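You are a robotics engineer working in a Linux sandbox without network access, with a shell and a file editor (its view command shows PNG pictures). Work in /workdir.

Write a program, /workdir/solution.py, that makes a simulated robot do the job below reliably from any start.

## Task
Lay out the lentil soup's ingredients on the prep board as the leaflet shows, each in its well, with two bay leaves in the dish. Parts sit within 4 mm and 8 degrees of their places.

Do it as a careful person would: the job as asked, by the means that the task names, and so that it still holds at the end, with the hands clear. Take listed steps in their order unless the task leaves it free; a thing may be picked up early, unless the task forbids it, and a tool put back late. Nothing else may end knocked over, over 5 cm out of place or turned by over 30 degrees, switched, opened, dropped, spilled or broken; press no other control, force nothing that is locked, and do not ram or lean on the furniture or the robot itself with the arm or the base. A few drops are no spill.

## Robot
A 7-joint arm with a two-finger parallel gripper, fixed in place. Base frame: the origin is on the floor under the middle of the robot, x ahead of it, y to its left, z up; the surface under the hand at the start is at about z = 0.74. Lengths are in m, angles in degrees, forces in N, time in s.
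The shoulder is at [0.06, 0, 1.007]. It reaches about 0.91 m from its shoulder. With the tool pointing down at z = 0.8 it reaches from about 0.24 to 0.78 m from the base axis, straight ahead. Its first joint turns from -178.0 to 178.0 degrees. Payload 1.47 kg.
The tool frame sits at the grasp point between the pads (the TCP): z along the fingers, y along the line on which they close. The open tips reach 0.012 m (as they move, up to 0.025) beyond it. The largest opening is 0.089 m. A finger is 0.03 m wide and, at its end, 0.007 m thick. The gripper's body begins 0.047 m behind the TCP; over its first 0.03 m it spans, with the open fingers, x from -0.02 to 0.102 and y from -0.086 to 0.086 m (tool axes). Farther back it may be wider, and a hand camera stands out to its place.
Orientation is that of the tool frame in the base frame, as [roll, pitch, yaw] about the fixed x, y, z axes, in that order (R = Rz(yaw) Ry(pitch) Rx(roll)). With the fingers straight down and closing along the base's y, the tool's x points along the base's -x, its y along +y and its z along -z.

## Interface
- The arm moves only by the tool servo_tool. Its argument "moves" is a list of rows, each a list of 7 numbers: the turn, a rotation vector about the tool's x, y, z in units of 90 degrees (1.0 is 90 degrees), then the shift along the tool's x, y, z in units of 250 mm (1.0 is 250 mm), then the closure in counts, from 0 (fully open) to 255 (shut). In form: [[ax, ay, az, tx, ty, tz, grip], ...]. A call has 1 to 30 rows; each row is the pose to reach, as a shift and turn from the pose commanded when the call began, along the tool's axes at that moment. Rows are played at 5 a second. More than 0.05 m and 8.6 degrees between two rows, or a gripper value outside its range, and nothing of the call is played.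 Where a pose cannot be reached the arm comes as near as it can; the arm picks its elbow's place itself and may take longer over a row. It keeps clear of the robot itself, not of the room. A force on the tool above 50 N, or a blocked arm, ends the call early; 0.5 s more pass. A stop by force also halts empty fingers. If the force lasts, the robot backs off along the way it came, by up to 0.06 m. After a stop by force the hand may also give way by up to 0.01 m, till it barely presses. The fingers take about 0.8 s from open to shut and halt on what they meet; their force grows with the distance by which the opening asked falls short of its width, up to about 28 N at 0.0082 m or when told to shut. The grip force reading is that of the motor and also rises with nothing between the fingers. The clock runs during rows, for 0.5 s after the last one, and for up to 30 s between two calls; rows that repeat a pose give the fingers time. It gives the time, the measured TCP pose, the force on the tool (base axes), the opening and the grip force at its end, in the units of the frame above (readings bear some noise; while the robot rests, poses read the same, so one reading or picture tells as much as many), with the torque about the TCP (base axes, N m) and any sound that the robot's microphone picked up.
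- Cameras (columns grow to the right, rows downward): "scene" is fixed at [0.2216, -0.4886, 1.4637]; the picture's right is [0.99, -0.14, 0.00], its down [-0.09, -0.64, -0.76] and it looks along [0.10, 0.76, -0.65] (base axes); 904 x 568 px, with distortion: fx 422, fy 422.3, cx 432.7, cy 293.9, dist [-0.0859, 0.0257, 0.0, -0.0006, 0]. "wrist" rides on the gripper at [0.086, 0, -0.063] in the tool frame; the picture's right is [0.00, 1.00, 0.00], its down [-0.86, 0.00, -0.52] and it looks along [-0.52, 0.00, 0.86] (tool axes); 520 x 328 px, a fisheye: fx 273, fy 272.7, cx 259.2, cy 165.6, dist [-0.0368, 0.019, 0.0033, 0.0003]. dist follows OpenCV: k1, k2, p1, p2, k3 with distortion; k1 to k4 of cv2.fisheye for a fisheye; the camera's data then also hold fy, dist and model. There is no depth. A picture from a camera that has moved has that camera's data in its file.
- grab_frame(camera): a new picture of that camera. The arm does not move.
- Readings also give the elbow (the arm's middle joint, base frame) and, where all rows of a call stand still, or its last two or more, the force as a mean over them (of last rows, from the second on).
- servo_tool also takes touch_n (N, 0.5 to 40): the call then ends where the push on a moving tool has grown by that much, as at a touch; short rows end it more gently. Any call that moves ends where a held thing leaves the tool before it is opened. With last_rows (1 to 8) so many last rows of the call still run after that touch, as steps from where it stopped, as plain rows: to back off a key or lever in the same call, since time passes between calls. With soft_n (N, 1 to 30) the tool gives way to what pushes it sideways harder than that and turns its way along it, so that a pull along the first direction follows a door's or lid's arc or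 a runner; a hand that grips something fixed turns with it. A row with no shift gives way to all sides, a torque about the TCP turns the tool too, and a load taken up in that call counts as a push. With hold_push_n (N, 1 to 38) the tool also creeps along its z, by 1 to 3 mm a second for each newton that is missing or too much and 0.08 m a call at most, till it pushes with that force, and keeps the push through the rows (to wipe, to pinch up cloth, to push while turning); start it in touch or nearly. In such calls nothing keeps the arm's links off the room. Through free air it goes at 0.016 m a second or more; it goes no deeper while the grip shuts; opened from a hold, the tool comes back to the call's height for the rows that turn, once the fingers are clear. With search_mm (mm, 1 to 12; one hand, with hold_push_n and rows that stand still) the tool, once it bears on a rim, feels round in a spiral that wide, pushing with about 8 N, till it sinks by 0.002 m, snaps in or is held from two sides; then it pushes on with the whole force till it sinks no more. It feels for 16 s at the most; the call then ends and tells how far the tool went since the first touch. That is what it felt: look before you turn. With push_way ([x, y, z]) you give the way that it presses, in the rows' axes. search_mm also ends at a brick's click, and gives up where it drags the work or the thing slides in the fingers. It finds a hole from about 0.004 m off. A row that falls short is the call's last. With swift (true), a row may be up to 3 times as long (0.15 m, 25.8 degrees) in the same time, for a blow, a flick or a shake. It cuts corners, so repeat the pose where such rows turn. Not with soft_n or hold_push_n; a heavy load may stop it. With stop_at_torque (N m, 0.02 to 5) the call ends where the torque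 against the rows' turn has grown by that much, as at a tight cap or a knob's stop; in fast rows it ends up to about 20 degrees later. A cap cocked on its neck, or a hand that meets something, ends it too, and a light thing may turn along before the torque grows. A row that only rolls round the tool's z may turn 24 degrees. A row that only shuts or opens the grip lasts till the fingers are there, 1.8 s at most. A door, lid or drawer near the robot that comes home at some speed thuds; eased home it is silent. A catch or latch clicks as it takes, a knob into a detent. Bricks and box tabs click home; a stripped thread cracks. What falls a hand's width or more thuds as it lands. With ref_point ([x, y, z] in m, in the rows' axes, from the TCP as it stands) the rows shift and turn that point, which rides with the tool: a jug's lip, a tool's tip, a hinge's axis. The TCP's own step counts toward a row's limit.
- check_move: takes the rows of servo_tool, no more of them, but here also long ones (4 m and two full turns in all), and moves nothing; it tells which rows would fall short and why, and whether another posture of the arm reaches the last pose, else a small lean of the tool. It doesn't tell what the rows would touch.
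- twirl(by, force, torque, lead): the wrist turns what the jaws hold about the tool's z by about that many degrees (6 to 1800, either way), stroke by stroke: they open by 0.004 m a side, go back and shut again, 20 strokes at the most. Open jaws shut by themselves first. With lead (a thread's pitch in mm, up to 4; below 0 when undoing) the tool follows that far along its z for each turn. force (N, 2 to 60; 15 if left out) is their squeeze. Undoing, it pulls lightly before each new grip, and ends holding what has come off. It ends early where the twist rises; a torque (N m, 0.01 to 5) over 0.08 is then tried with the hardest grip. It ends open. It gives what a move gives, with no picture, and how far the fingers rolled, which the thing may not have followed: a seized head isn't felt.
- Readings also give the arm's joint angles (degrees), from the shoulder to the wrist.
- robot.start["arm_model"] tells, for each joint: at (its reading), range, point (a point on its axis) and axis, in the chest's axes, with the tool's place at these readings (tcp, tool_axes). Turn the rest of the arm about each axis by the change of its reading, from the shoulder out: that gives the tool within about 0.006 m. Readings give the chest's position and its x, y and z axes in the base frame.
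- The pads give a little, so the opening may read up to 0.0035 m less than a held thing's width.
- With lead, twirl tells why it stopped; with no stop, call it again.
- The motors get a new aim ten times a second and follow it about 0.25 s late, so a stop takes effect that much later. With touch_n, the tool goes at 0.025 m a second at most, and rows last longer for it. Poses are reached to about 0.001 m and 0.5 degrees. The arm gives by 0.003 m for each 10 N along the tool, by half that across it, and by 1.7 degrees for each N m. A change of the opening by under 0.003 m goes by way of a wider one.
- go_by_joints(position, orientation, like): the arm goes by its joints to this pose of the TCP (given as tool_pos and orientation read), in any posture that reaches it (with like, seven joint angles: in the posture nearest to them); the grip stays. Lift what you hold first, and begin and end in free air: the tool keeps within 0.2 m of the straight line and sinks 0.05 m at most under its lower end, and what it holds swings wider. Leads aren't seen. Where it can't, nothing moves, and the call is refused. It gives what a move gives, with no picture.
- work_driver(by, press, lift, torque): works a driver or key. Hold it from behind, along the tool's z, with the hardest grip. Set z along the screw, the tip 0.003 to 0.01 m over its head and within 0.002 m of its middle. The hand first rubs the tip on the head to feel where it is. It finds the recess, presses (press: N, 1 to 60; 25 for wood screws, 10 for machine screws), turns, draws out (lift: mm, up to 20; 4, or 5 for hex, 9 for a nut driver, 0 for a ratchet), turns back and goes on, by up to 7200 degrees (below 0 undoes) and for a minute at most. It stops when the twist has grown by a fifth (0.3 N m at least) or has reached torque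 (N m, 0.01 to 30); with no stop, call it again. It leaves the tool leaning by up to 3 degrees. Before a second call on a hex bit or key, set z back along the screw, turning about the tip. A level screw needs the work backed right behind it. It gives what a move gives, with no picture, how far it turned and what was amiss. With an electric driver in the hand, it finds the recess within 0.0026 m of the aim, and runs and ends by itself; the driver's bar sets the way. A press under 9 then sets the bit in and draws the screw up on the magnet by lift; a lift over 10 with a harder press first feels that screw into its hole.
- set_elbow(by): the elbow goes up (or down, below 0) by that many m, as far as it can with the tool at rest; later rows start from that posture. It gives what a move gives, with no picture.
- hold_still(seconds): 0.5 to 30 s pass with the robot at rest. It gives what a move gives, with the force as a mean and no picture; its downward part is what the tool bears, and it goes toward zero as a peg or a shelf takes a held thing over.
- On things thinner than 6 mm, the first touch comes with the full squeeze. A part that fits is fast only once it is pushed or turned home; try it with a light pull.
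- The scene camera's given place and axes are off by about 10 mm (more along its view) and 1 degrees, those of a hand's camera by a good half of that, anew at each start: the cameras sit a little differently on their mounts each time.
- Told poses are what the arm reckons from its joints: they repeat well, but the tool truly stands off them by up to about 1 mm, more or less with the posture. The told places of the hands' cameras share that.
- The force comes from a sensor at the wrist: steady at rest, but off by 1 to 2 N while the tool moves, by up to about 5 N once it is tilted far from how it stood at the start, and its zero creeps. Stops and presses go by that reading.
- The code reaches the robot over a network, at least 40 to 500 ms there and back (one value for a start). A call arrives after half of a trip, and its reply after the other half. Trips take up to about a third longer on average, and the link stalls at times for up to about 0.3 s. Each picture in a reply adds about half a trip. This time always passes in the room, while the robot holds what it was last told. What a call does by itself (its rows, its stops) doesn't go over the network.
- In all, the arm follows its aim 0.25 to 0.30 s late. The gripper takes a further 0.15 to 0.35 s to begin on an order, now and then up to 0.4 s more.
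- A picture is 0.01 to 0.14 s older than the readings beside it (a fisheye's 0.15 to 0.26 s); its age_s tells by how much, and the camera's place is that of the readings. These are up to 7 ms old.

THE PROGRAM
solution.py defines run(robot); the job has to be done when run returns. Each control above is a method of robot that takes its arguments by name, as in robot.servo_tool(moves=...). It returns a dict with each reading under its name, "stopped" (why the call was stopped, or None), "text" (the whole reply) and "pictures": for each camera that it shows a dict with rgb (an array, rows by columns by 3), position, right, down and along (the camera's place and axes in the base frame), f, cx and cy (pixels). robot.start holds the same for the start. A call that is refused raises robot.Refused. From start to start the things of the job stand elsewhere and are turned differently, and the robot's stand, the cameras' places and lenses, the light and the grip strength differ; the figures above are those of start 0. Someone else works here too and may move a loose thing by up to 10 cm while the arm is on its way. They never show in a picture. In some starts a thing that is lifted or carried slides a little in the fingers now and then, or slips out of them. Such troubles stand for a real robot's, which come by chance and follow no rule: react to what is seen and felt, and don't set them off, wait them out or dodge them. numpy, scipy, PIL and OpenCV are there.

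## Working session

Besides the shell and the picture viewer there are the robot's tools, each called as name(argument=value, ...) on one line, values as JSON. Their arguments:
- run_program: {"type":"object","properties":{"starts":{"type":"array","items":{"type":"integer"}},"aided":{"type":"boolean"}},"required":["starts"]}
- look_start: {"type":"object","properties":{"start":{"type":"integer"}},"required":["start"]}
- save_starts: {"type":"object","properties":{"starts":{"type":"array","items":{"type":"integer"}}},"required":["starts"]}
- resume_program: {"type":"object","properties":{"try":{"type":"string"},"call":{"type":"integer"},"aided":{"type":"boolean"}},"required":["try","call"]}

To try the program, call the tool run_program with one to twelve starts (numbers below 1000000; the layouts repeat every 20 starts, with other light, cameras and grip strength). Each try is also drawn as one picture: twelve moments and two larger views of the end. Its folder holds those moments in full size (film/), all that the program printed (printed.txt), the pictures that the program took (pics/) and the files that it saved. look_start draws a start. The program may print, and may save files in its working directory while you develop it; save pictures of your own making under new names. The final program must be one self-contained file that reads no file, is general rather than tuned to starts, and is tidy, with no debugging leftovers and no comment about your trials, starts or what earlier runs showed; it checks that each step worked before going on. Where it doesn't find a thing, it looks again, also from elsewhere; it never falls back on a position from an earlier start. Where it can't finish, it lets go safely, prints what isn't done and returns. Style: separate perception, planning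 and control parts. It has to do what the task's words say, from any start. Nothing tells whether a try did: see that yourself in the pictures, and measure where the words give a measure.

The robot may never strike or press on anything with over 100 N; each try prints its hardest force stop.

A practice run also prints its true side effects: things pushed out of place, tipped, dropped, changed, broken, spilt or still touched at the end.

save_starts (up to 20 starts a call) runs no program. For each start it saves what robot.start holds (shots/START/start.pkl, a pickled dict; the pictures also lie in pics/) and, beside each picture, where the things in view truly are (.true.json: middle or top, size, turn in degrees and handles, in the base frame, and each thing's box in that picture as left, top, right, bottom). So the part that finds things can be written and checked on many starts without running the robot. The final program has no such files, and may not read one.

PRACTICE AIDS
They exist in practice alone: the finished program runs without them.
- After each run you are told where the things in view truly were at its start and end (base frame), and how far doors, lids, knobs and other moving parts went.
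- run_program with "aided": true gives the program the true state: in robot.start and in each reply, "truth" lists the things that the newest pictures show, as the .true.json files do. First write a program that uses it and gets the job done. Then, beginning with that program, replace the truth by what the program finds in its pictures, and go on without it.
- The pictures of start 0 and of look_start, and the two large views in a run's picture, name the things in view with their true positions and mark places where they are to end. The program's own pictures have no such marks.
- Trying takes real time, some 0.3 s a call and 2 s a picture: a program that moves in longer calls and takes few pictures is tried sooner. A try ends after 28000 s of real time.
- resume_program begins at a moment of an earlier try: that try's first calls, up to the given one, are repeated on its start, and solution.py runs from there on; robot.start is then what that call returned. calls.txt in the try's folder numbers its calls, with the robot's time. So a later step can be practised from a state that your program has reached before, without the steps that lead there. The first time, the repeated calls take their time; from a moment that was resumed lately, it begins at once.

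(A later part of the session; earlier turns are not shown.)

```bash
cd /workdir/runs; for d in 030*; do echo $d; grep -h "DROP\|TROUBLE\|Error\|examine.*onion\|examine.*tomato\|FAILED\|END.*onion\|END.*tomato" $d/log.txt | cut -c1-150; done
```

```text
030_start77
 156.7     examine #16 tomato [0.68, 0.65, 0.68] (-61.1 -0.7 8.8 y-11 t0) TRUE(-60.9 1.1 10.3 y0 t0)
 185.8 DROP onion (-183.3 -3.0 50.7 y3 t0)
 189.2 TROUBLE in set_down dropped on purpose
 200.2     examine #20 onion [0.12] NO (-163.9 -1.9 19.9 y81 t28) TRUE(-244.0 5.8 -3.3 y-179 t132)
 210.6     examine #22 onion [0.64] NO (-136.1 -2.4 -19.5 y-34 t62) TRUE(-244.0 5.8 -3.3 y-179 t132)
 218.1     examine #24 onion [0.47] NO (-243.2 2.2 1.5 y0 t84) TRUE(-244.0 5.8 -3.3 y-179 t132)
 225.4     examine #26 onion [0.76] (-243.6 4.4 0.8 y27 t45) TRUE(-244.0 5.8 -3.3 y-179 t132)
 247.0 DROP onion (-183.0 -21.6 35.2 y8 t21)
 250.4 TROUBLE in set_down dropped on purpose
 261.2     examine #31 onion [0.09] NO (-167.5 -7.7 19.6 y-33 t45) TRUE(-248.9 -2.0 -0.3 y-33 t47)
 270.9     examine #33 onion [0.81] NO (-137.3 -1.4 -19.8 y67 t72) TRUE(-248.9 -2.0 -0.3 y-33 t47)
 279.8     examine #35 onion [0.87] (-251.3 -4.0 1.3 y-35 t52) TRUE(-248.9 -2.0 -0.3 y-33 t47)
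 325.7     examine #41 onion [0.86, 0.85, 0.84] (-134.7 2.4 8.7 y-4 t0) TRUE(-134.4 3.8 9.8 y-3 t0)
 331.8 END pearl onion [-134.4    3.8   14.3] -3 0
 331.8 END salad tomato [-60.9   1.1  10.3] 0 0
030_start78
 140.4 DROP tomato (-178.4 1.9 34.2 y-0 t0)
 144.3 TROUBLE in set_down dropped on purpose
 156.4     examine #15 tomato [0.64] (-221.3 -7.7 3.8 y-85 t116) TRUE(-221.7 -8.4 4.4 y-142 t107)
 181.9 DROP tomato (-73.8 -7.6 38.4 y-104 t46)
 186.1 TROUBLE in set_down dropped on purpose
 198.3     examine #19 tomato [0.78, 0.77, 0.78] (-58.8 -0.4 9.1 y-111 t0) TRUE(-59.1 -1.2 10.3 y-7 t0)
 214.0 TROUBLE in carry stopped in row 2: the held thing left the tool; the commanded pose is now the measured one
 225.4     examine #23 tomato [0.53, 0.56, 0.54] (-58.7 -1.1 8.2 y-111 t0) TRUE(-59.1 -1.2 10.3 y-7 t0)
 244.3 TROUBLE in carry stopped in row 2: the held thing left the tool; the commanded pose is now the measured one
 255.1     examine #27 tomato [0.36, 0.34, 0.34] (-57.7 -2.5 7.7 y-112 t0) TRUE(-59.1 -1.2 10.3 y-7 t0)
 269.2 TROUBLE in approach there is no way to hold it
 291.6     examine #31 tomato [0.56, 0.54, 0.48] (-59.4 -3.9 3.3 y-112 t0) TRUE(-59.1 -1.2 10.3 y-7 t0)
 291.6 TROUBLE in approach there is no way to hold it
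 291.6   FAILED there is no way to hold it
 356.2     examine #36 onion [0.87, 0.9, 0.9] (-135.0 0.8 9.0 y-0 t0) TRUE(-135.5 0.2 9.9 y0 t0)
 366.3     examine #38 tomato [0.49] NO (-57.5 -3.2 3.0 y101 t68) TRUE(-59.1 -1.2 10.3 y-7 t0)
 377.1     examine #40 tomato [0.5] NO (-57.4 -3.0 6.0 y-144 t62) TRUE(-59.1 -1.2 10.3 y-7 t0)
 386.2     examine #42 tomato [0.4, 0.41, 0.39] NO (-58.5 -2.6 7.3 y0 t0) TRUE(-59.1 -1.2 10.3 y-7 t0)
 409.1     examine #46 tomato [0.5] NO (-57.4 -3.2 7.3 y-156 t46) TRUE(-59.1 -1.2 10.3 y-7 t0)
 431.7     examine #49 tomato [0.54] NO (-62.8 0.5 -0.2 y128 t25) TRUE(-59.1 -1.2 10.3 y-7 t0)
 440.8     examine #51 tomato [0.49, 0.16, 0.44] NO (-59.8 -1.8 6.1 y-10 t2) TRUE(-59.1 -1.2 10.3 y-7 t0)
 469.7     examine #55 tomato [0.48] NO (-56.5 -3.9 5.8 y157 t58) TRUE(-59.1 -1.2 10.3 y-7 t0)
 481.0     examine #57 tomato [0.05, 0.05, 0.05] NO (-407.8 -37.1 1.7 y-6 t0) TRUE(-59.1 -1.2 10.3 y-7 t0)
 498.4 TROUBLE in find it isn't found
 520.6     examine #63 tomato [0.38, 0.19, 0.39] NO (-57.8 -2.7 7.4 y3 t0) TRUE(-59.1 -1.2 10.3 y-7 t0)
 536.0     examine #66 tomato [0.51, 0.19, 0.48] (-59.6 -2.1 6.9 y-4 t0) TRUE(-59.1 -1.2 10.3 y-7 t0)
 547.0 TROUBLE in approach there is no way to hold it
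 547.0   FAILED there is no way to hold it
 560.7 END pearl onion [-135.5    0.2   14.4] 0 0
 560.7 END salad tomato [-59.1  -1.2  10.3] -7 0
030_start79
 170.3     examine #16 tomato [0.75, 0.73, 0.72] (-62.2 -0.2 9.2 y0 t0) TRUE(-61.7 -0.4 11.0 y0 t0)
 205.3 DROP onion (-149.8 1.6 33.6 y1 t0)
 209.5 TROUBLE in set_down dropped on purpose
 222.2     examine #20 onion [0.65] (-132.4 -1.2 10.4 y56 t27) TRUE(-129.6 -3.2 10.6 y3 t37)
 271.9     examine #25 onion [0.87, 0.87, 0.88] (-137.9 3.7 9.6 y-40 t0) TRUE(-137.4 3.1 10.6 y-40 t0)
 321.7     examine #30 onion [0.82, 0.84, 0.84] (-134.7 1.1 9.3 y1 t0) TRUE(-133.9 1.0 10.6 y0 t0)
 328.5 END pearl onion [-133.9    1.    15.1] 0 0
 328.5 END salad tomato [-61.7  -0.4  11. ] 0 0
030_start80
 170.0     examine #16 tomato [0.79, 0.79, 0.78] (-62.2 0.3 9.2 y-0 t0) TRUE(-62.0 -0.3 9.8 y1 t0)
 197.8 DROP onion (-193.3 8.3 33.7 y4 t0)
 202.0 TROUBLE in set_down dropped on purpose
 215.5     examine #20 onion [0.11] NO (-165.0 -12.2 19.7 y-10 t25) TRUE(-249.4 -11.1 -3.5 y-133 t132)
 228.7     examine #22 onion [0.63] NO (-133.9 2.2 -15.7 y76 t62) TRUE(-249.4 -11.1 -3.5 y-133 t132)
 238.5     examine #24 onion [0.73] (-249.7 -9.3 1.3 y-151 t48) TRUE(-249.4 -11.1 -3.5 y-133 t132)
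 258.2 DROP onion (-238.8 -13.1 31.2 y-175 t44)
 262.4 TROUBLE in set_down dropped on purpose
 275.1     examine #28 onion [0.65] (-252.2 -20.2 0.8 y-116 t35) TRUE(-252.2 -21.0 -2.5 y-141 t134)
 320.3     examine #33 onion [0.75] (-132.4 4.6 12.2 y126 t23) TRUE(-132.7 3.9 9.3 y-38 t155)
 361.6     examine #38 onion [0.82, 0.8, 0.8] (-136.4 -0.8 12.2 y110 t0) TRUE(-136.9 -1.8 9.3 y-54 t180)
 405.1     examine #43 onion [0.86, 0.81, 0.83] (-135.5 -0.0 11.9 y-4 t0) TRUE(-135.5 -0.3 9.3 y-163 t180)
 411.9 END pearl onion [-135.5   -0.3   13.8] -163 180
 411.9 END salad tomato [-62.   -0.3   9.8] 1 0
030_start82
 163.8     examine #16 tomato [0.75, 0.76, 0.74] (-62.5 0.5 8.7 y0 t0) TRUE(-62.6 0.9 9.1 y0 t0)
 194.0 DROP onion (-134.9 0.8 35.3 y0 t0)
 197.5 TROUBLE in set_down dropped on purpose
 208.9     examine #20 onion [0.88, 0.9, 0.91] (-134.2 5.6 9.2 y-1 t0) TRUE(-134.7 6.2 8.8 y0 t0)
 248.4     examine #25 onion [0.83, 0.8, 0.81] (-134.7 1.2 9.0 y-0 t0) TRUE(-134.7 1.9 8.8 y-1 t0)
 255.1 END pearl onion [-134.7    1.9   13.3] -1 0
 255.1 END salad tomato [-62.6   0.9   9.1] 0 0
030_start83
 164.8     examine #16 tomato [0.8, 0.79, 0.8] (-62.6 -0.0 9.2 y-6 t0) TRUE(-63.2 1.0 9.9 y0 t0)
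 191.4 DROP onion (-302.7 44.1 14.4 y13 t0)
 195.4 TROUBLE in set_down dropped on purpose
 218.5     examine #20 onion [0.9, 0.92, 0.92] (-387.8 101.7 0.6 y20 t0) TRUE(-387.7 102.1 1.3 y20 t0)
 236.8 DROP onion (-370.0 71.1 14.1 y18 t0)
 240.7 TROUBLE in set_down dropped on purpose
 261.7     examine #24 onion [0.91, 0.92, 0.93] (-386.2 100.6 0.8 y21 t0) TRUE(-386.3 100.7 1.3 y22 t0)
 311.0     examine #29 onion [0.83, 0.87, 0.85] (-135.0 -0.0 8.8 y-0 t0) TRUE(-135.3 1.0 9.4 y1 t0)
 317.9 END pearl onion [-135.3    1.    13.9] 1 0
 317.9 END salad tomato [-63.2   1.    9.9] 0 0
```

```bash
cd /workdir/dev; wc -l p*.py; ls /workdir/runs | tail -20
```

```text
   121 p0_geom.py
    71 p1_models.py
   177 p1_shapes.py
   217 p2_fit.py
   137 p2_marks.py
   325 p2_scene.py
   120 p2_view.py
   259 p3_moves.py
    95 p3_plan.py
   447 p4_control.py
  1969 total
027_start73
027_start74
028_start75
028_start76
029_start210
029_start211
029_start212
029_start213
029_start214
029_start215
029_start216
029_start217
029_start218
029_start219
030_start77
030_start78
030_start79
030_start80
030_start82
030_start83
```

```bash
cd /workdir/dev; cat p4_control.py
```

```text
# =============================================================================
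# Control: the arm, and the job.
# =============================================================================

class Trouble(Exception):
    """A step didn't go as planned."""


class DeadEnd(Trouble):
    """A trouble that is unlikely to go away with another attempt."""


# What the hand holds: the thing, its pose in the tool's frame, and the move that it was picked up for.
Load = collections.namedtuple("Load", "thing grip move")
LIGHT_GRIP, GRIP_STIFFNESS = 5.0, 28 / 0.0082


class Arm:
    """Moves the tool through poses of the base frame."""

    def __init__(self, robot):
        self.robot, self.reading, self.opening = robot, robot.start, FULL_OPENING

    @property
    def tool(self):
        return tool_pose(self.reading)

    @property
    def width(self):
        return self.reading["gripper_width"]

    @property
    def is_holding(self):
        return self.width > 0.0008 and self.reading["grip_force"] > 1.5

    def play(self, tools, wider=0.0, **options):
        """Plays poses as rows, each with the fingers by so much wider; tells why that was stopped, if it was."""
        closures = np.clip(255 * (1 - (np.full(len(tools), self.opening) + wider) / FULL_OPENING), 0, 255)
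        for first in range(0, len(tools), 30):
            steps = inverse(self.tool) @ np.array(tools[first:first + 30])
            rows = np.c_[turn_vector(steps[:, :3, :3]) / 90, steps[:, :3, 3] / 0.25, closures[first:first + 30]]
            try:
                self.reading = self.robot.servo_tool(moves=rows.tolist(), **options)
            except self.robot.Refused as refusal:
                raise Trouble(f"a move was refused: {refusal}") from refusal
            if self.reading["stopped"]:
                return self.reading["stopped"]
        return None

    def rows(self, stations, step):
        """Poses through these stations, a step apart at most, and two more that let the arm settle."""
        tools = [self.tool]
        for station in stations:
            tools += list(path_steps(tools[-1], station, min(step, 0.02), 3.5))
        kept = [tools[0]]
        for tool, following in zip(tools[1:], tools[2:] + [None]):
            if following is None or np.any(np.greater(gap(kept[-1], following), (step + 1e-4, 7.1))):
                kept.append(tool)
        return kept[1:] + kept[-1:] * 2

    def go(self, *stations, step=0.04, **options):
        stopped = self.play(self.rows(stations, step), **options)
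        if stopped or np.any(np.greater(gap(self.tool, stations[-1]), (0.008, 3))):
            raise Trouble(stopped or "the arm fell short")

    def go_exactly(self, tool):
        for _ in range(3):
            if np.any(np.greater(gap(self.tool, tool), (0.0007, 0.5))):
                self.go(tool, step=0.01)
        if np.any(np.greater(gap(self.tool, tool), (0.003, 2))):
            raise Trouble("the arm doesn't get to its pose")

    def feel(self, tool, force, step):
        """Goes to a pose, or as far as the first touch; tells how far short it ends."""
        stopped = self.play(self.rows([tool], step), touch_n=force)
        if stopped and "left the tool" in stopped:
            raise Trouble(stopped)
        return gap(self.tool, tool)[0]

    def press_down(self, depth, further):
        """Lowers the tool gently, to that depth at most, till it touches; then by a little further."""
        self.feel(shifted(self.tool, -EZ * depth), 1.5, 0.0007)
        self.play(self.rows([shifted(self.tool, -EZ * further)], 0.001))

    def grip(self, opening):
        self.opening = opening
        if self.play([self.tool]):
            self.reading = self.robot.hold_still(seconds=0.5)

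    def close_slowly(self, opening, tool):
        """Narrows the opening row by row, on the way to a pose."""
        count = max(int((self.opening - opening) / 0.0031), 1)
        wider, self.opening = np.linspace(self.opening - opening, 0, count + 1)[1:], opening
        self.play([*blend(self.tool, tool, np.arange(1, count + 3) / (count + 2)), tool], np.r_[wider, 0, 0, 0])

    def squeeze(self, opening):
        """Grips; where that turns out too light, once more and as much tighter as is missing."""
        self.grip(opening)
        missing = LIGHT_GRIP - self.reading["grip_force"]
        if missing > 1.5 and opening > 0:
            self.grip(opening + 0.010)
            self.grip(opening - missing / GRIP_STIFFNESS)

    def swing(self, tool, joints):
        """Goes to a pose by the joints, into the posture nearest to the given one."""
        orientation = Rotation.from_matrix(tool[:3, :3]).as_euler("xyz", degrees=True)
        try:
            self.reading = self.robot.go_by_joints(position=tool[:3, 3].tolist(), orientation=orientation.tolist(),
                                                   like=joints.tolist())
        except self.robot.Refused:
            pass
        self.go(tool)

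    def picture(self, camera):
        return self.robot.grab_frame(camera=camera)["pictures"][camera]


ATTEMPTS, SWEEPS = 8, 3
CLOSE_UP = 0.17  # from how far a single thing is looked at
TOLERANCE, GOOD_ENOUGH = (0.004, 8.0, 8.0), (0.0028, 5.5, 4.0)  # distance, turn and tilt
# The points of the board's frame that the hand looks down on when it searches, round after round.
SURVEY = (((0.31, 0), (-0.32, 0)), ((0, 0),), ((-0.28, -0.12), (0.28, -0.12)), ((0.40, 0.08), (-0.40, 0.08)))


class Job:
    """Finds the kit, and lays its parts out one after the other."""

    def __init__(self, robot):
        self.arm, self.scene, self.reach = Arm(robot), Scene(), Reach(robot.start)
        self.planner, self.load = Planner(self.scene, self.reach), None
        self.calibrated = self.touched = False

    # Looking

    def look(self):
        view = View(self.arm.picture("wrist"), self.scene.camera)
        view.mask_hand(self.arm.tool, self.arm.width)
        if self.calibrated:
            self.scene.track_board(view)
        return view

    def travel(self, tool, opening):
        stations = self.planner.route(self.arm.tool, tool, max(self.arm.opening, opening))
        self.arm.opening = opening
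        self.arm.go(*stations)

    def untangle(self):
        """Where the shoulder has wound itself up, takes the arm back to its plain posture, high over the board."""
        if abs(self.arm.reading["joint angles"][2]) > 70:
            point = apply(self.scene.board, (0, -0.08, 0.25))
            tool = pose(point, hand_rotation(bearing(point)))
            with contextlib.suppress(Trouble):
                self.travel(tool, FULL_OPENING)
            if self.arm.tool[2, 3] > point[2] - 0.04:
                self.arm.swing(tool, self.reach.posture(tool))

    def look_at(self, point, distance, **wishes):
        self.untangle()
        tool = self.planner.viewpoint(point, distance, self.arm.tool, **wishes)
        if tool is None:
            raise Trouble("there is no place to look from")
        self.travel(tool, FULL_OPENING)
        return self.look()

    def look_down(self, x, y=0.0):
        """A picture from above a point of the board's frame."""
        spins = bearing(self.scene.board[:3, 1]) + np.array([0, 180])
        return self.look_at(apply(self.scene.board, (x, y, 0)), 0.26, spins=spins, leans=[CAMERA_SLANT])

    def in_sight(self, thing):
        return self.planner.viewpoint(thing.middle, CLOSE_UP, self.arm.tool, without=thing) is not None

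    def look_round(self, thing):
        """Pictures of a thing from two sides."""
        first = self.look_at(thing.middle, CLOSE_UP, without=thing)
        return [first, self.look_at(thing.middle, CLOSE_UP, away_from=[first.eye - thing.middle], without=thing)]

    def find_board(self):
        """Finds the board in the fixed camera's picture and measures it; gives pictures of the slate's ends."""
        for aside in (100, 0, 50):
            overview = View(self.arm.picture("scene"), Camera())
            for _, guess in board_candidates(overview, np.array([0.25, 0, BOARD_HEIGHT]), 1.0, 0.008, 3):
                tools = np.array([viewing_pose(guess[:3, 3], 0.28, bearing(guess[:3, 1]) + spin, CAMERA_SLANT)
                                  for spin in (0, 180)])
                strain = self.reach.strain(tools)
                if np.isfinite(strain.min()):
                    self.arm.swing(tools[strain.argmin()], self.reach.posture(tools[strain.argmin()]))
                    view = self.look()
                    ends = self.scene.spot_board(view, guess) and self.measure_board(view)
                    if ends:
                        self.calibrated = True
                        return ends
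            tool = pose(yaw=aside) @ pose([0.4, 0, 1.05], hand_rotation(0))
            self.arm.swing(tool, self.reach.posture(tool))
        raise Trouble("the prep board isn't found")

    def measure_board(self, view):
        """Calibrates on the board from three sides, then also from over the slate's ends; gives the last pictures."""
        middle = self.scene.board[:3, 3]
        views = [view] + [self.look_at(middle, 0.24, spins=bearing(middle) + spin + np.array([-15, 0, 15]))
                          for spin in (70, -70)]
        ends = [self.look_down(*spot) for spot in SURVEY[0]] if self.scene.calibrate(views) else []
        return ends if ends and self.scene.calibrate(views + ends) else []

    def survey(self, views):
        """Looks for all things in pictures of the slate, and closer for those that aren't plain to see."""
        for thing in self.scene.things:
            fits = [] if thing.in_rack else self.scene.search(thing, views)
            if fits and fits[0].quality > SURE:
                self.scene.adopt(thing, fits[0].place, views, 180)
        for thing in self.scene.things:
            if thing.place is None:
                with contextlib.suppress(Trouble):
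                    self.find_leaves() if thing.in_rack else self.find(thing)

    def find_leaves(self):
        """Finds the leaves that stand in the rack; gives the pictures that show them."""
        rack, leaves = self.scene.rack, [thing for thing in self.scene.parts if thing.in_rack]
        for leaf in leaves:
            leaf.place = None
        for _ in range(2):
            if rack.place is not None:
                spins = bearing(rack.place[:3, 0]) + np.arange(-45, 46, 15)
                faces = [self.look_at(rack.middle + EZ * 0.025, CLOSE_UP, spins=spins + side) for side in (0, 180)]
                if self.scene.examine(rack, faces):
                    for leaf in leaves:
                        self.scene.search_rack(leaf, faces)
                    return faces
            self.find(rack)
        return []

    def find(self, thing):
        """Finds a thing, near its last place or else anywhere; gives the pictures that show it."""
        views = self.find_leaves() if thing.in_rack else []
        if thing.place is not None and self.in_sight(thing):
            views = views or self.look_round(thing)
            if thing.in_rack or self.scene.examine(thing, views):
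                return views
        for spots in ((), *SURVEY):
            thing.place, views = None, [self.look_down(*spot) for spot in spots] or views
            guesses = [place for place, quality in self.scene.search(thing, views)[:2] if quality > FAINT]
            if thing.kind in ("leaf", "onion") and not spots:  # these are hard to make out in their places
                guesses.insert(0, self.scene.board @ thing.goal)
            for thing.place in guesses:
                if self.in_sight(thing):
                    close = self.look_round(thing)
                    if self.scene.examine(thing, close, SURE):
                        return close
        thing.place = None
        raise DeadEnd("it isn't found")

    # Handling

    def plan(self, thing):
        move = self.planner.move(thing, self.arm.tool)
        if move is None:
            raise DeadEnd("there is no way to hold it")
        return move

    def approach(self, thing):
        """Brings the hand over a thing, sees that all round it is as thought, and gives the move to make."""
        self.untangle()
        move = self.plan(thing)
        for wary in (True, False, False):
            self.travel(self.planner.hover(thing, move), move.opening)
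            view, before = self.look(), thing.place
            if not (thing.in_rack or self.scene.follow(thing, view)) or gap(before, thing.place)[0] > 0.004:
                raise Trouble("it isn't where it was")
            gone = self.scene.gone(view, thing) if wary else []
            if thing.in_rack and self.scene.rack in gone:
                raise Trouble("the rack isn't where it was")
            for other in gone:
                with contextlib.suppress(Trouble):
                    self.find(other)
            move = self.plan(thing)
            if not gone and gap(move.pick, self.arm.tool)[1] < 15 and move.opening == self.arm.opening:
                break
        else:
            self.travel(self.planner.hover(thing, move), move.opening)
        return move

    def take(self, thing, move):
        """Goes down to a thing and grips it."""
        self.arm.go_exactly(self.planner.hover(thing, move))
        if self.arm.feel(move.pick, 6, 0.005) > 0.002:
            raise Trouble("something is in the way")
        self.arm.go_exactly(move.pick)
        if thing.in_rack:  # rising fingers stand a leaning leaf up without jamming it in its slot
            self.arm.go(shifted(move.pick, -EZ * 0.005), step=0.005)
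            self.arm.close_slowly(0.006, move.pick)
        elif thing.kind == "leaf":
            self.arm.press_down(0.010, 0.001)
        elif self.scene.in_hand(thing, self.look(), self.arm.tool, move.grip).quality < LIKELY:
            raise Trouble("it isn't between the fingers")
        self.arm.squeeze(move.hold.squeeze * MM)
        if not self.arm.is_holding or abs(self.arm.width / MM - move.hold.width) > 5.5:
            raise Trouble("the grip is wrong")
        self.load = Load(thing, move.grip, move)

    def carry(self, tool, extra=0.0):
        """Lifts the load and takes it to a pose, slowly enough to stop at a touch."""
        *stations, end = self.planner.route(self.arm.tool, tool, self.arm.width, self.load)
        self.arm.go(shifted(stations[0], EZ * extra), step=0.008)
        self.arm.go(*[shifted(station, EZ * extra) for station in stations], end, step=0.02, touch_n=4)

    def aim(self, move):
        """The tool's pose that sets the load on its target, from a picture that shows both."""
        thing, view = self.load.thing, self.look()
        if not self.arm.is_holding:
            raise Trouble("it has slipped out")
        if thing.kind != "leaf":
            grip, quality = self.scene.in_hand(thing, view, self.arm.tool, self.load.grip)
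            if quality < LIKELY:
                raise Trouble("it isn't seen in the hand")
            self.load = self.load._replace(grip=grip)
        target = move.target @ pose(rotation=turn(EX * -thing.roll))
        return self.scene.board_in([view]) @ target @ inverse(self.load.grip)

    def set_down(self, move):
        """Carries the load to its target, lowers it till it touches, and lets go."""
        thing = self.load.thing
        lift, press = (EZ * 0.035, 0.0) if thing.kind == "leaf" else (EZ * (WELL_DEPTH + 0.014), 0.002)
        self.carry(shifted(self.scene.board @ move.target @ inverse(move.grip), lift))
        for offset in (0, 0, *(ring(4) * 1.2 * MM)):
            drop = shifted(self.aim(move), offset)
            self.arm.go(shifted(drop, lift), step=0.01)
            self.arm.go_exactly(shifted(drop, EZ * (WELL_DEPTH + 0.004)))
            if any(self.arm.feel(shifted(drop, -EZ * press), 3, 0.0015) < press + 0.006 for _ in range(2)):
                thing.place, thing.roll = self.scene.board @ (thing.goal if thing.kind == "leaf" else move.target), 0.0
                return self.release(min(move.hold.room * MM, move.opening - move.hold.width * MM))
            self.arm.go(shifted(drop, lift), step=0.01)
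        raise Trouble("it doesn't go into its place")

    def slide(self, leaf, target):
        """Draws a flat leaf to a target under the shut fingertips."""
        start, end = self.planner.stroke(leaf, target)
        self.travel(shifted(start, EZ * 0.04), 0.0)
        self.arm.feel(shifted(start, EZ * 0.008), 3, 0.004)
        self.arm.feel(shifted(start, -EZ * 0.004), 1.5, 0.0007)
        pressed = shifted(self.arm.tool, -EZ * 0.0018)
        self.arm.play(self.arm.rows([pressed, end @ inverse(start) @ pressed], 0.001))
        leaf.place = target
        self.arm.play(self.arm.rows([shifted(self.arm.tool, EZ * 0.008)], 0.002))
        self.arm.go(shifted(self.arm.tool, EZ * 0.05))

    def arrange(self, leaf, board):
        """Slides a leaf in the dish to its place; the other one first, if that is off too and has a freer way."""
        targets = self.planner.leaf_targets(board)
        off = [other for other in targets if np.any(np.greater(gap(other.place, targets[other]), GOOD_ENOUGH[:2]))]
        if not off and gap(leaf.place, board @ leaf.goal)[1] > 90:
            raise DeadEnd("it lies end for end")
        leaf = min(off or [leaf], key=lambda other: self.planner.overlap(other, targets[other]))
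        self.slide(leaf, targets[leaf])

    def release(self, room):
        """Opens the fingers by so much, and draws them off what is between them."""
        self.load = None
        self.arm.grip(min(self.arm.width + room, FULL_OPENING))
        self.arm.go(shifted(self.arm.tool, way_out(self.arm.tool) * 0.025), step=0.005)
        self.arm.go(shifted(self.arm.tool, EZ * 0.04))

    def let_go(self):
        """After trouble: puts back what the hand still holds, and withdraws."""
        room = 0.010
        if self.load:
            thing, grip, pick = self.load.thing, self.load.grip, self.load.move.pick
            with contextlib.suppress(Trouble):
                if self.arm.is_holding:
                    self.carry(shifted(pick, EZ * 0.045), extra=0.035)
                    self.arm.feel(shifted(pick, -EZ * 0.002), 3, 0.003)
            with contextlib.suppress(Trouble):
                if self.arm.is_holding and gap(self.arm.tool, pick)[0] > 0.044:
                    self.arm.feel(shifted(self.arm.tool, -EZ * 0.15), 3, 0.003)
            room = max(room, self.load.move.opening - self.arm.width)
            thing.place, thing.roll = self.scene.settled(thing, self.arm.tool @ grip), 0.0
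        with contextlib.suppress(Trouble):
            self.release(room)

    def sits(self, thing, board):
        """Whether a thing, as it was just seen, is in its place on the board as that was seen with it."""
        if thing.kind == "sausage" and self.scene.misfit(thing, board)[0] < GOOD_ENOUGH[0]:
            spins = bearing(board[:3, 1]) + np.arange(-30, 31, 15)
            low = [self.look_at(thing.middle, 0.19, spins=spins + end, leans=[-24], without=thing) for end in (0, 180)]
            self.scene.measure_roll(thing, low)
        return np.all(np.less(self.scene.misfit(thing, board), GOOD_ENOUGH)) and not thing.roll

    def still_sits(self, thing, view):
        """Whether a picture of the whole board shows a thing in its place."""
        return self.scene.follow(thing, view) and np.all(self.scene.misfit(thing, self.scene.board) < TOLERANCE)

    def bring(self, thing, board):
        """Moves a thing toward its place."""
        self.touched = True
        if self.scene.in_dish(thing):
            return self.arrange(thing, board)
        if thing.kind == "leaf" and not thing.in_rack and not self.planner.move(thing, self.arm.tool):
            roomy = self.planner.roomy_place(thing)
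            if roomy is not None:
                return self.slide(thing, roomy)
        move = self.approach(thing)
        self.take(thing, move)
        self.set_down(move)

    def lay_out(self, thing):
        """Brings one thing to its place; gives what is amiss if that fails."""
        amiss, dead_ends = None, 0
        doubt = thing.place is None or thing.in_rack or self.scene.misfit(thing, self.scene.board)[0] < 0.02
        for attempt in range(ATTEMPTS + 1):
            try:
                board = self.scene.board_in(self.find(thing)) if doubt else self.scene.board
                if doubt and self.sits(thing, board):
                    return None
                amiss, doubt = "it doesn't sit right", True
                if attempt < ATTEMPTS:
                    self.bring(thing, board)
            except DeadEnd as trouble:
                amiss, doubt, dead_ends = str(trouble), True, dead_ends + 1
                if dead_ends > 1:
                    break
            except Trouble as trouble:
                amiss, doubt = str(trouble), True
                self.let_go()
        return amiss

    def carry_out(self):
        """Does the job; gives what isn't done."""
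        self.survey(self.find_board())
        faults = {thing: self.lay_out(thing) for thing in self.scene.parts}
        for _ in range(SWEEPS):
            view, self.touched = self.look_down(0), False
            for thing in self.scene.parts:
                if faults[thing] or not self.still_sits(thing, view):
                    faults[thing] = self.lay_out(thing)
            if not self.touched:
                break
        self.look_down(0)
        return [f"{thing.name}: {fault}" for thing, fault in faults.items() if fault]


def run(robot):
    try:
        faults = Job(robot).carry_out()
    except Trouble as trouble:
        faults = [str(trouble)]
    print("Not done: " + "; ".join(faults) if faults else "All parts are in their places.")
```

```bash
cd /workdir/dev; cat p1_models.py p2_marks.py; cat p3_plan.py
```

```text
# =============================================================================
# The kit: the board's drawing, and the shapes and colours of the things.
# =============================================================================

TABLE_HEIGHT = 0.740
BOARD_HALF = (0.180, 0.125)
BOARD_THICKNESS = 0.020
WELL_DEPTH = 0.012
SLATE_HALF = (0.440, 0.170)
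SLATE_THICKNESS = 0.012
BOARD_HEIGHT = TABLE_HEIGHT + SLATE_THICKNESS + BOARD_THICKNESS

# Wells as (x, y, half length, half width, corner radius) in mm, in the leaflet's order.  The board's
# frame has its origin in the middle of the top face and its y toward the leaflet.
WELLS = {name: np.array(figures) * MM for name, figures in {
    "jar": (-135, 82, 29, 29, 29),
    "coriander": (100, 82, 21, 21, 21),
    "cumin": (25, 82, 21, 21, 21),
    "oregano": (-50, 82, 21, 21, 21),
    "tomato": (-62, 0, 28.5, 28.5, 28.5),
    "onion": (-135, 0, 25, 25, 25),
    "first potato": (8, 6, 27, 27, 27),
    "second potato": (78, 16, 27, 27, 27),
    "squash": (27, -82, 45, 26, 0),
    "sausage": (-100, -82, 70, 19, 0),
    "dish": (127, -70, 42, 42, 42)}.items()}
LEAF_PLACES = {"first leaf": (0.127, -0.059, -0.006), "second leaf": (0.127, -0.081, -0.006)}
DISH_FLOOR = 0.0085  # how far under the dish's middle a leaf lies in it
TO_WALL = 0.0018  # the sausage rolls easily toward its outer side, so that side is laid by the well's wall
RACK_SLOTS = ((-0.020, 0, 0.022), (0.020, 0, 0.022))  # the middles of upright leaves, in the rack's frame
SLOT_LEANS, SLOT_TWIST = (-12.5, 0, 12.5), -3.0


def box_distance(points, half, corner=0.0):
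    """The signed distance of points of a plane from a rectangle with rounded corners."""
    q = np.abs(points[..., :2]) - half + corner
    return np.linalg.norm(np.maximum(q, 0), axis=-1) + np.minimum(q.max(-1), 0) - corner


def ground_height(points):
    """The height of board, slate or table under points of the board's frame."""
    on_board = box_distance(points, BOARD_HALF) < 0
    height = np.where(box_distance(points, SLATE_HALF) < 0, 0.0, -SLATE_THICKNESS) - BOARD_THICKNESS * ~on_board
    for well in WELLS.values():
        height[box_distance(points[..., :2] - well[:2], well[2:4], well[4]) < 0] = -WELL_DEPTH
    return height


def ring(count):
    angles = np.linspace(0, 2 * np.pi, count, endpoint=False)
    return np.c_[np.cos(angles), np.sin(angles), np.zeros(count)]


def board_edges():
    """Points on the edges of the board's top face, with the directions that lead off the face."""
    points, normals = [], []
    for figures, sign in [(w, -1) for w in WELLS.values()] + [(np.r_[0, 0, BOARD_HALF, 0], 1)]:
        middle, half = np.r_[figures[:2], 0], np.r_[figures[2:4], 0]
        if figures[4]:
            outward = ring(32)
            points.append(middle + outward * half)
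            normals.append(sign * outward)
            continue
        for outward in ring(4):
            along = np.cross(EZ, outward)
            shares = np.linspace(-0.88, 0.88, int(abs(along @ half) / 0.005) + 2)
            points.append(middle + (outward + np.outer(shares, along)) * half)
            normals.append(np.tile(sign * outward, (len(shares), 1)))
    return np.vstack(points) - EZ * 0.5 * MM, np.vstack(normals)


FAINT_DOT = 0.07  # the contrast of a dot that is just made out
SHIFTED = np.array([0.005, 0.005, 0.005, 0.05, 0.05, 0.05])  # the spread of a fit that finds a shift alone


def dot_maps(shape, place, view, hidden):
    """Which pixels show a shape and, for each kind of its dots, how much they look like one."""
    inside, scale = np.zeros_like(view.usable), view.focal[0] / np.linalg.norm(view.eye - place[:3, 3])
    cv2.fillConvexPoly(inside, cv2.convexHull(view.project(apply(place, 0.93 * shape.corners)).astype(np.int32)), 1)
    front = apply(place, shape.spots[shape.normals @ place[:3, :3].T @ (view.eye - place[:3, 3]) > 0])
    for pixel in view.project(front[hidden(front, view.eye)]):
        cv2.circle(inside, np.rint(pixel).astype(int), round(3 * MM * scale), 0, -1)
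    inside, maps = inside * view.usable, []
    for dots in shape.dots:
        shade = np.log(view.rgb + 8) @ np.float32(dots.mix) * inside
        fine, coarse = (cv2.GaussianBlur(shade, (0, 0), size) / (cv2.GaussianBlur(inside, (0, 0), size) + 1e-3)
                        for size in np.multiply((0.8, 3), dots.size * scale))
        maps.append((fine - coarse) * inside)
    return inside, maps


def rate_turns(shape, place, views, rotations, hidden, slack=0):
    """A pose with each of these rotations, and its score, the best first.

    The score is above 0 where the shape's dots show within a slack in pixels, and below where they should and don't.
    """
    places = np.tile(place, (len(rotations), 1, 1))
    places[:, :3, :3] = rotations
    disc, sums = cv2.getStructuringElement(cv2.MORPH_ELLIPSE, (2 * slack + 1,) * 2), 0
    for view in views:
        inside, maps = dot_maps(shape, place, view, hidden)
        for dots, shown in zip(shape.dots, maps):
            points = carried(places, dots.points)
            pixels = view.project(points)
            facing = np.sum(unit(points - place[:3, 3]) * unit(view.eye - points), -1)
            weights = np.clip((facing - 0.25) / 0.3, 0, 1) * sample(inside, pixels)
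            excess = sample(cv2.dilate(shown, disc), pixels) - FAINT_DOT
            sums = sums + np.array([np.sum(weights * excess, 1), weights.sum(1)])
    scores = sums[0] / (sums[1] + 0.25 * len(views) * np.sqrt(len(shape.dots[0].points)))
    order = np.argsort(-scores, kind="stable")
    return places[order], scores[order]


def rough_turns(shape, place, views, rotations, hidden, count):
    """A few poses with rotations out of these, well apart, at which the shape's dots lie near dots in the pictures."""
    (places, _), found = rate_turns(shape, place, views, rotations, hidden, 3), []
    while len(places) and len(found) < count:
        found.append(places[0])
        dots = carried(places, shape.dots[0].points)
        places = places[np.linalg.norm(dots - dots[0], axis=-1).mean(1) > 0.008]
    return found


def fit_by_dots(shape, views, place, hidden):
    """The fit near a pose, with the outline giving the place and the dots the turn; and the dots' score."""
    random = np.random.default_rng(0)
    for spread in (6, 3, 1.2):
        rotations = turn(random.normal(size=(500, 3)) * spread) @ place[:3, :3]
        places, scores = rate_turns(shape, place, views, rotations, hidden)
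        place, quality = fit_shape(shape, views, places[0], SHIFTED, hidden, reaches=(3, 2))
    return Fit(place, quality), scores[0]


def turn_to_label(shape, place, views):
    """The pose turned about its axis, by a right angle at most, so that x runs along the label's lines."""
    radius, _, height = shape.label[0][0]
    grid = level_grid(EZ * height, (radius, radius), 0.5 * MM)
    inside = np.hypot(grid[..., 0], grid[..., 1]) < radius - 1.5 * MM
    ink = np.zeros(inside.sum())
    for view in views:
        pixels = view.project(apply(place, grid))
        slant = angle_between(place[:3, 2], view.eye - place[:3, 3])
        if slant < 55 and sample(view.usable, pixels[inside]).min() > 0.99:
            shade = np.log(sample(view.rgb, pixels).mean(-1) + 8)
            ink += cv2.morphologyEx(shade, cv2.MORPH_BLACKHAT, np.ones((9, 9)))[inside]
    ink -= ink.mean()
    angles, lines, scores = range(-90, 90), np.arange(-radius, radius, 0.7 * MM), []
    for angle in angles:
        near = np.exp(-(np.subtract.outer(grid[inside] @ heading(angle + 90), lines) / (0.8 * MM)) ** 2)
        scores.append(np.sum((ink @ near) ** 2 / (near.sum(0) + 1)))
    clear = max(scores) > 2 * np.median(scores) and ink.std() > 0.03
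    return place @ pose(yaw=angles[np.argmax(scores)]) if clear else place


def turn_to_streaks(shape, place, views):
    """The pose turned about its axis so that its streaks lie on those in the pictures, if these show clearly."""
    points, shades, sums = apply(place, shape.streaks.points), shape.streaks.shades, 0
    for view in views:
        pixels = view.project(points)
        facing = np.sum(unit(points - place[:3, 3]) * unit(view.eye - points), -1)
        weights = np.clip((facing - 0.5) / 0.25, 0, 1) * sample(view.usable, pixels)
        brown = np.log(sample(view.rgb, pixels) + 8) @ (1, 0, -1)
        around, share = ndimage.gaussian_filter1d([brown * weights, weights], 6, mode="wrap")
        sums = sums + np.sum([np.clip(brown - around / (share + 1e-3), -0.06, 0.06) * weights, weights], axis=1)
    (shown, seen), turns = sums, np.array([np.roll(shades, step) for step in range(len(shades))])
    matches = turns @ shown / np.sqrt(turns ** 2 @ seen * np.sum(shown ** 2 / (seen + 1e-3)) + 1e-12)
    clear = matches.max() > 0.55 and np.mean(seen > 1) > 0.4
    return place @ pose(yaw=360 * matches.argmax() / len(shades)) if clear else place


def turn_to_marks(shape, place, views):
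    """The pose turned about its axis to the shape's label or streaks, where it has such."""
    if shape.label:
        return turn_to_label(shape, place, views)
    return turn_to_streaks(shape, place, views) if shape.streaks else place


def covers(shape, place, points, margin=0.0):
    """Which points lie over or under a flat, convex shape."""
    ways = ring(36).T
    return np.all(apply(inverse(place), points) @ ways < np.max(shape.corners @ ways, axis=0) + margin, axis=-1)


def rough_flats(shape, floor, views, hidden, count):
    """Rough poses of one or two like, flat shapes, which may overlap, that best explain their paint on a floor."""
    grid, yaws = apply(floor, level_grid(np.zeros(3), (0.045, 0.045), MM)), range(0, 360, 6)
    seen = [sample(view.usable, view.project(grid)) * ~hidden(grid, view.eye) for view in views]
    likes = [sample(view.likeness(*shape.paints), view.project(grid)) for view in views]
    evidence = np.float32(np.sum(np.multiply(seen, likes) * 2 - seen, 0) / np.maximum(np.sum(seen, 0), 1))
    masks = [np.float32(covers(shape, pose(yaw=yaw), level_grid(np.zeros(3), shape.high[[0, 0]], MM))) for yaw in yaws]

    def best(others, among=range(len(yaws))):
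        left = evidence * ~np.any([covers(shape, other, grid) for other in others], axis=0)
        gains = np.array([cv2.filter2D(left, -1, masks[index], borderType=cv2.BORDER_CONSTANT) for index in among])
        index, row, column = np.unravel_index(gains.argmax(), gains.shape)
        return pose(grid[row, column], floor[:3, :3] @ turn(EZ * yaws[among[index]])), gains.max() / masks[0].sum()

    first, share = best([])
    rated = [(share, [first])]
    for among in np.array_split(range(len(yaws)), 10) if count > 1 else ():
        pair = [best([], among)[0]]
        for _ in range(4):
            pair = [pair[-1], best(pair[-1:])[0]]
        both = covers(shape, pair[0], grid) | covers(shape, pair[1], grid)
        rated.append((evidence[both].sum() / masks[0].sum() - 0.15, pair))
    return max(rated, key=lambda item: item[0])[1]


# =============================================================================
# Planning: what the hand can reach, what it would touch, and how to hold a thing.
# =============================================================================

FULL_OPENING = 0.0888
CAMERA_PLACE, CAMERA_SLANT = np.array([0.086, 0, -0.063]), 31.0


def tip_reach(opening):
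    """How far the fingertips stand beyond the TCP; the fingers swing on links of 55 mm."""
    return np.sqrt(0.055 ** 2 - (opening / 2 - 0.009) ** 2) - 0.030


def hand_boxes(opening):
    """The hand as boxes (low corner, high corner) in the tool frame; the fingers come first."""
    tip, pad = tip_reach(opening), opening / 2
    boxes = []
    for half_width, thickness, near, far in ((0.015, 0.0075, 0.0, 0.018), (0.015, 0.014, 0.018, 0.038),
                                             (0.017, 0.026, 0.038, 0.052), (0.017, 0.036, 0.052, 0.070)):
        boxes.append(((-half_width, pad, tip - far), (half_width, pad + thickness, tip - near)))
        boxes.append(((-half_width, -pad - thickness, tip - far), (half_width, -pad, tip - near)))
    knuckle = min(pad + 0.049, 0.087)
    boxes += [((-0.008, -knuckle, -0.100), (0.008, knuckle, tip - 0.062)),
              ((-0.024, -0.054, -0.090), (0.024, 0.054, -0.047)),
              ((-0.042, -0.054, -0.290), (0.042, 0.054, -0.090)),
              ((-0.058, -0.020, -0.140), (-0.020, 0.020, -0.078)),
              ((0.068, -0.020, -0.095), (0.112, 0.020, -0.052))]
    return np.array(boxes)


@functools.lru_cache(maxsize=256)
def hand_points(opening):
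    """Points on the edges and faces of the hand."""
    points = []
    for low, high in hand_boxes(opening):
        spacing = 0.008 if high[2] > 0.01 else 0.018 if high[2] > -0.085 else 0.05
        axes = [np.linspace(a, b, int(np.ceil((b - a) / spacing)) + 1) for a, b in zip(low, high)]
        grid = np.stack(np.meshgrid(*axes), -1).reshape(-1, 3)
        points.append(grid[np.any((grid == low) | (grid == high), axis=1)])
    return np.vstack(points)


class Reach:
    """The arm's reach, from the model of its joints."""

    def __init__(self, start):
        model = start["arm_model"]
        axes, origin = np.array(start["chest axes"]).T, np.array(start["chest position"])
        self.at, self.limits = np.array(model["at"]), np.array(model["range"])
        self.points = np.array(model["point"]) @ axes.T + origin
        self.axes = unit(np.array(model["axis"]) @ axes.T)
        self.tool = tool_pose(start)
        self.shoulder, elbow, wrist = self.points[[1, 3, 5]]
        self.length = np.linalg.norm(elbow - self.shoulder) + np.linalg.norm(wrist - elbow)
        offset = apply(inverse(self.tool), wrist)
        self.behind, self.aside = -offset[2], np.hypot(*offset[:2])

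    def spare(self, tools):
        """By how much the arm could still stretch at these tool poses."""
        z = tools[..., :3, 2]
        arm = tools[..., :3, 3] - self.behind * z - self.shoulder
        along = np.sum(arm * z, -1)
        across = np.sqrt(np.maximum(np.sum(arm * arm, -1) - along ** 2, 0))
        return self.length - np.hypot(along, across - self.aside)

    def strain(self, tools):
        """A cost that grows near the limits of the arm and is infinite beyond them."""
        spare, roll = self.spare(tools), np.abs(wrist_roll(tools))
        lean = angle_between(tools[..., :3, 2], -EZ)
        cost = np.maximum(0.035 - spare, 0) / 0.015 + np.maximum(roll - 115, 0) / 20 + (lean / 25) ** 2
        return np.where((spare > 0.008) & (roll < 158) & (lean < 62), cost, np.inf)

    def posture(self, tool):
        """Joint angles for a tool pose, with the elbow up and over the line to the tool."""
        joints = np.array([bearing(tool[:3, 3]), 10, 0, 100, 0, 70, -wrist_roll(tool)], float)
        for _ in range(60):
            chain, points, axes = np.eye(4), [], []
            for point, axis, angle in zip(self.points, self.axes, joints - self.at):
                points.append(apply(chain, point))
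                axes.append(chain[:3, :3] @ axis)
                rotation = turn(axis * angle)
                chain = chain @ pose(point - rotation @ point, rotation)
            now = chain @ self.tool
            error = np.r_[tool[:3, 3] - now[:3, 3], 0.3 * np.radians(turn_vector(tool[:3, :3] @ now[:3, :3].T))]
            jacobian = np.vstack([np.cross(axes, now[:3, 3] - points).T, 0.3 * np.transpose(axes)])
            jacobian[:, 2] = 0
            step = jacobian.T @ np.linalg.solve(jacobian @ jacobian.T + 1e-4 * np.eye(6), error)
            joints = np.clip(joints + np.clip(np.degrees(step), -20, 20), *self.limits.T)
        return joints


def tool_pose(reading):
    return pose(reading["tool_pos"], Rotation.from_euler("xyz", reading["orientation"], degrees=True).as_matrix())
```

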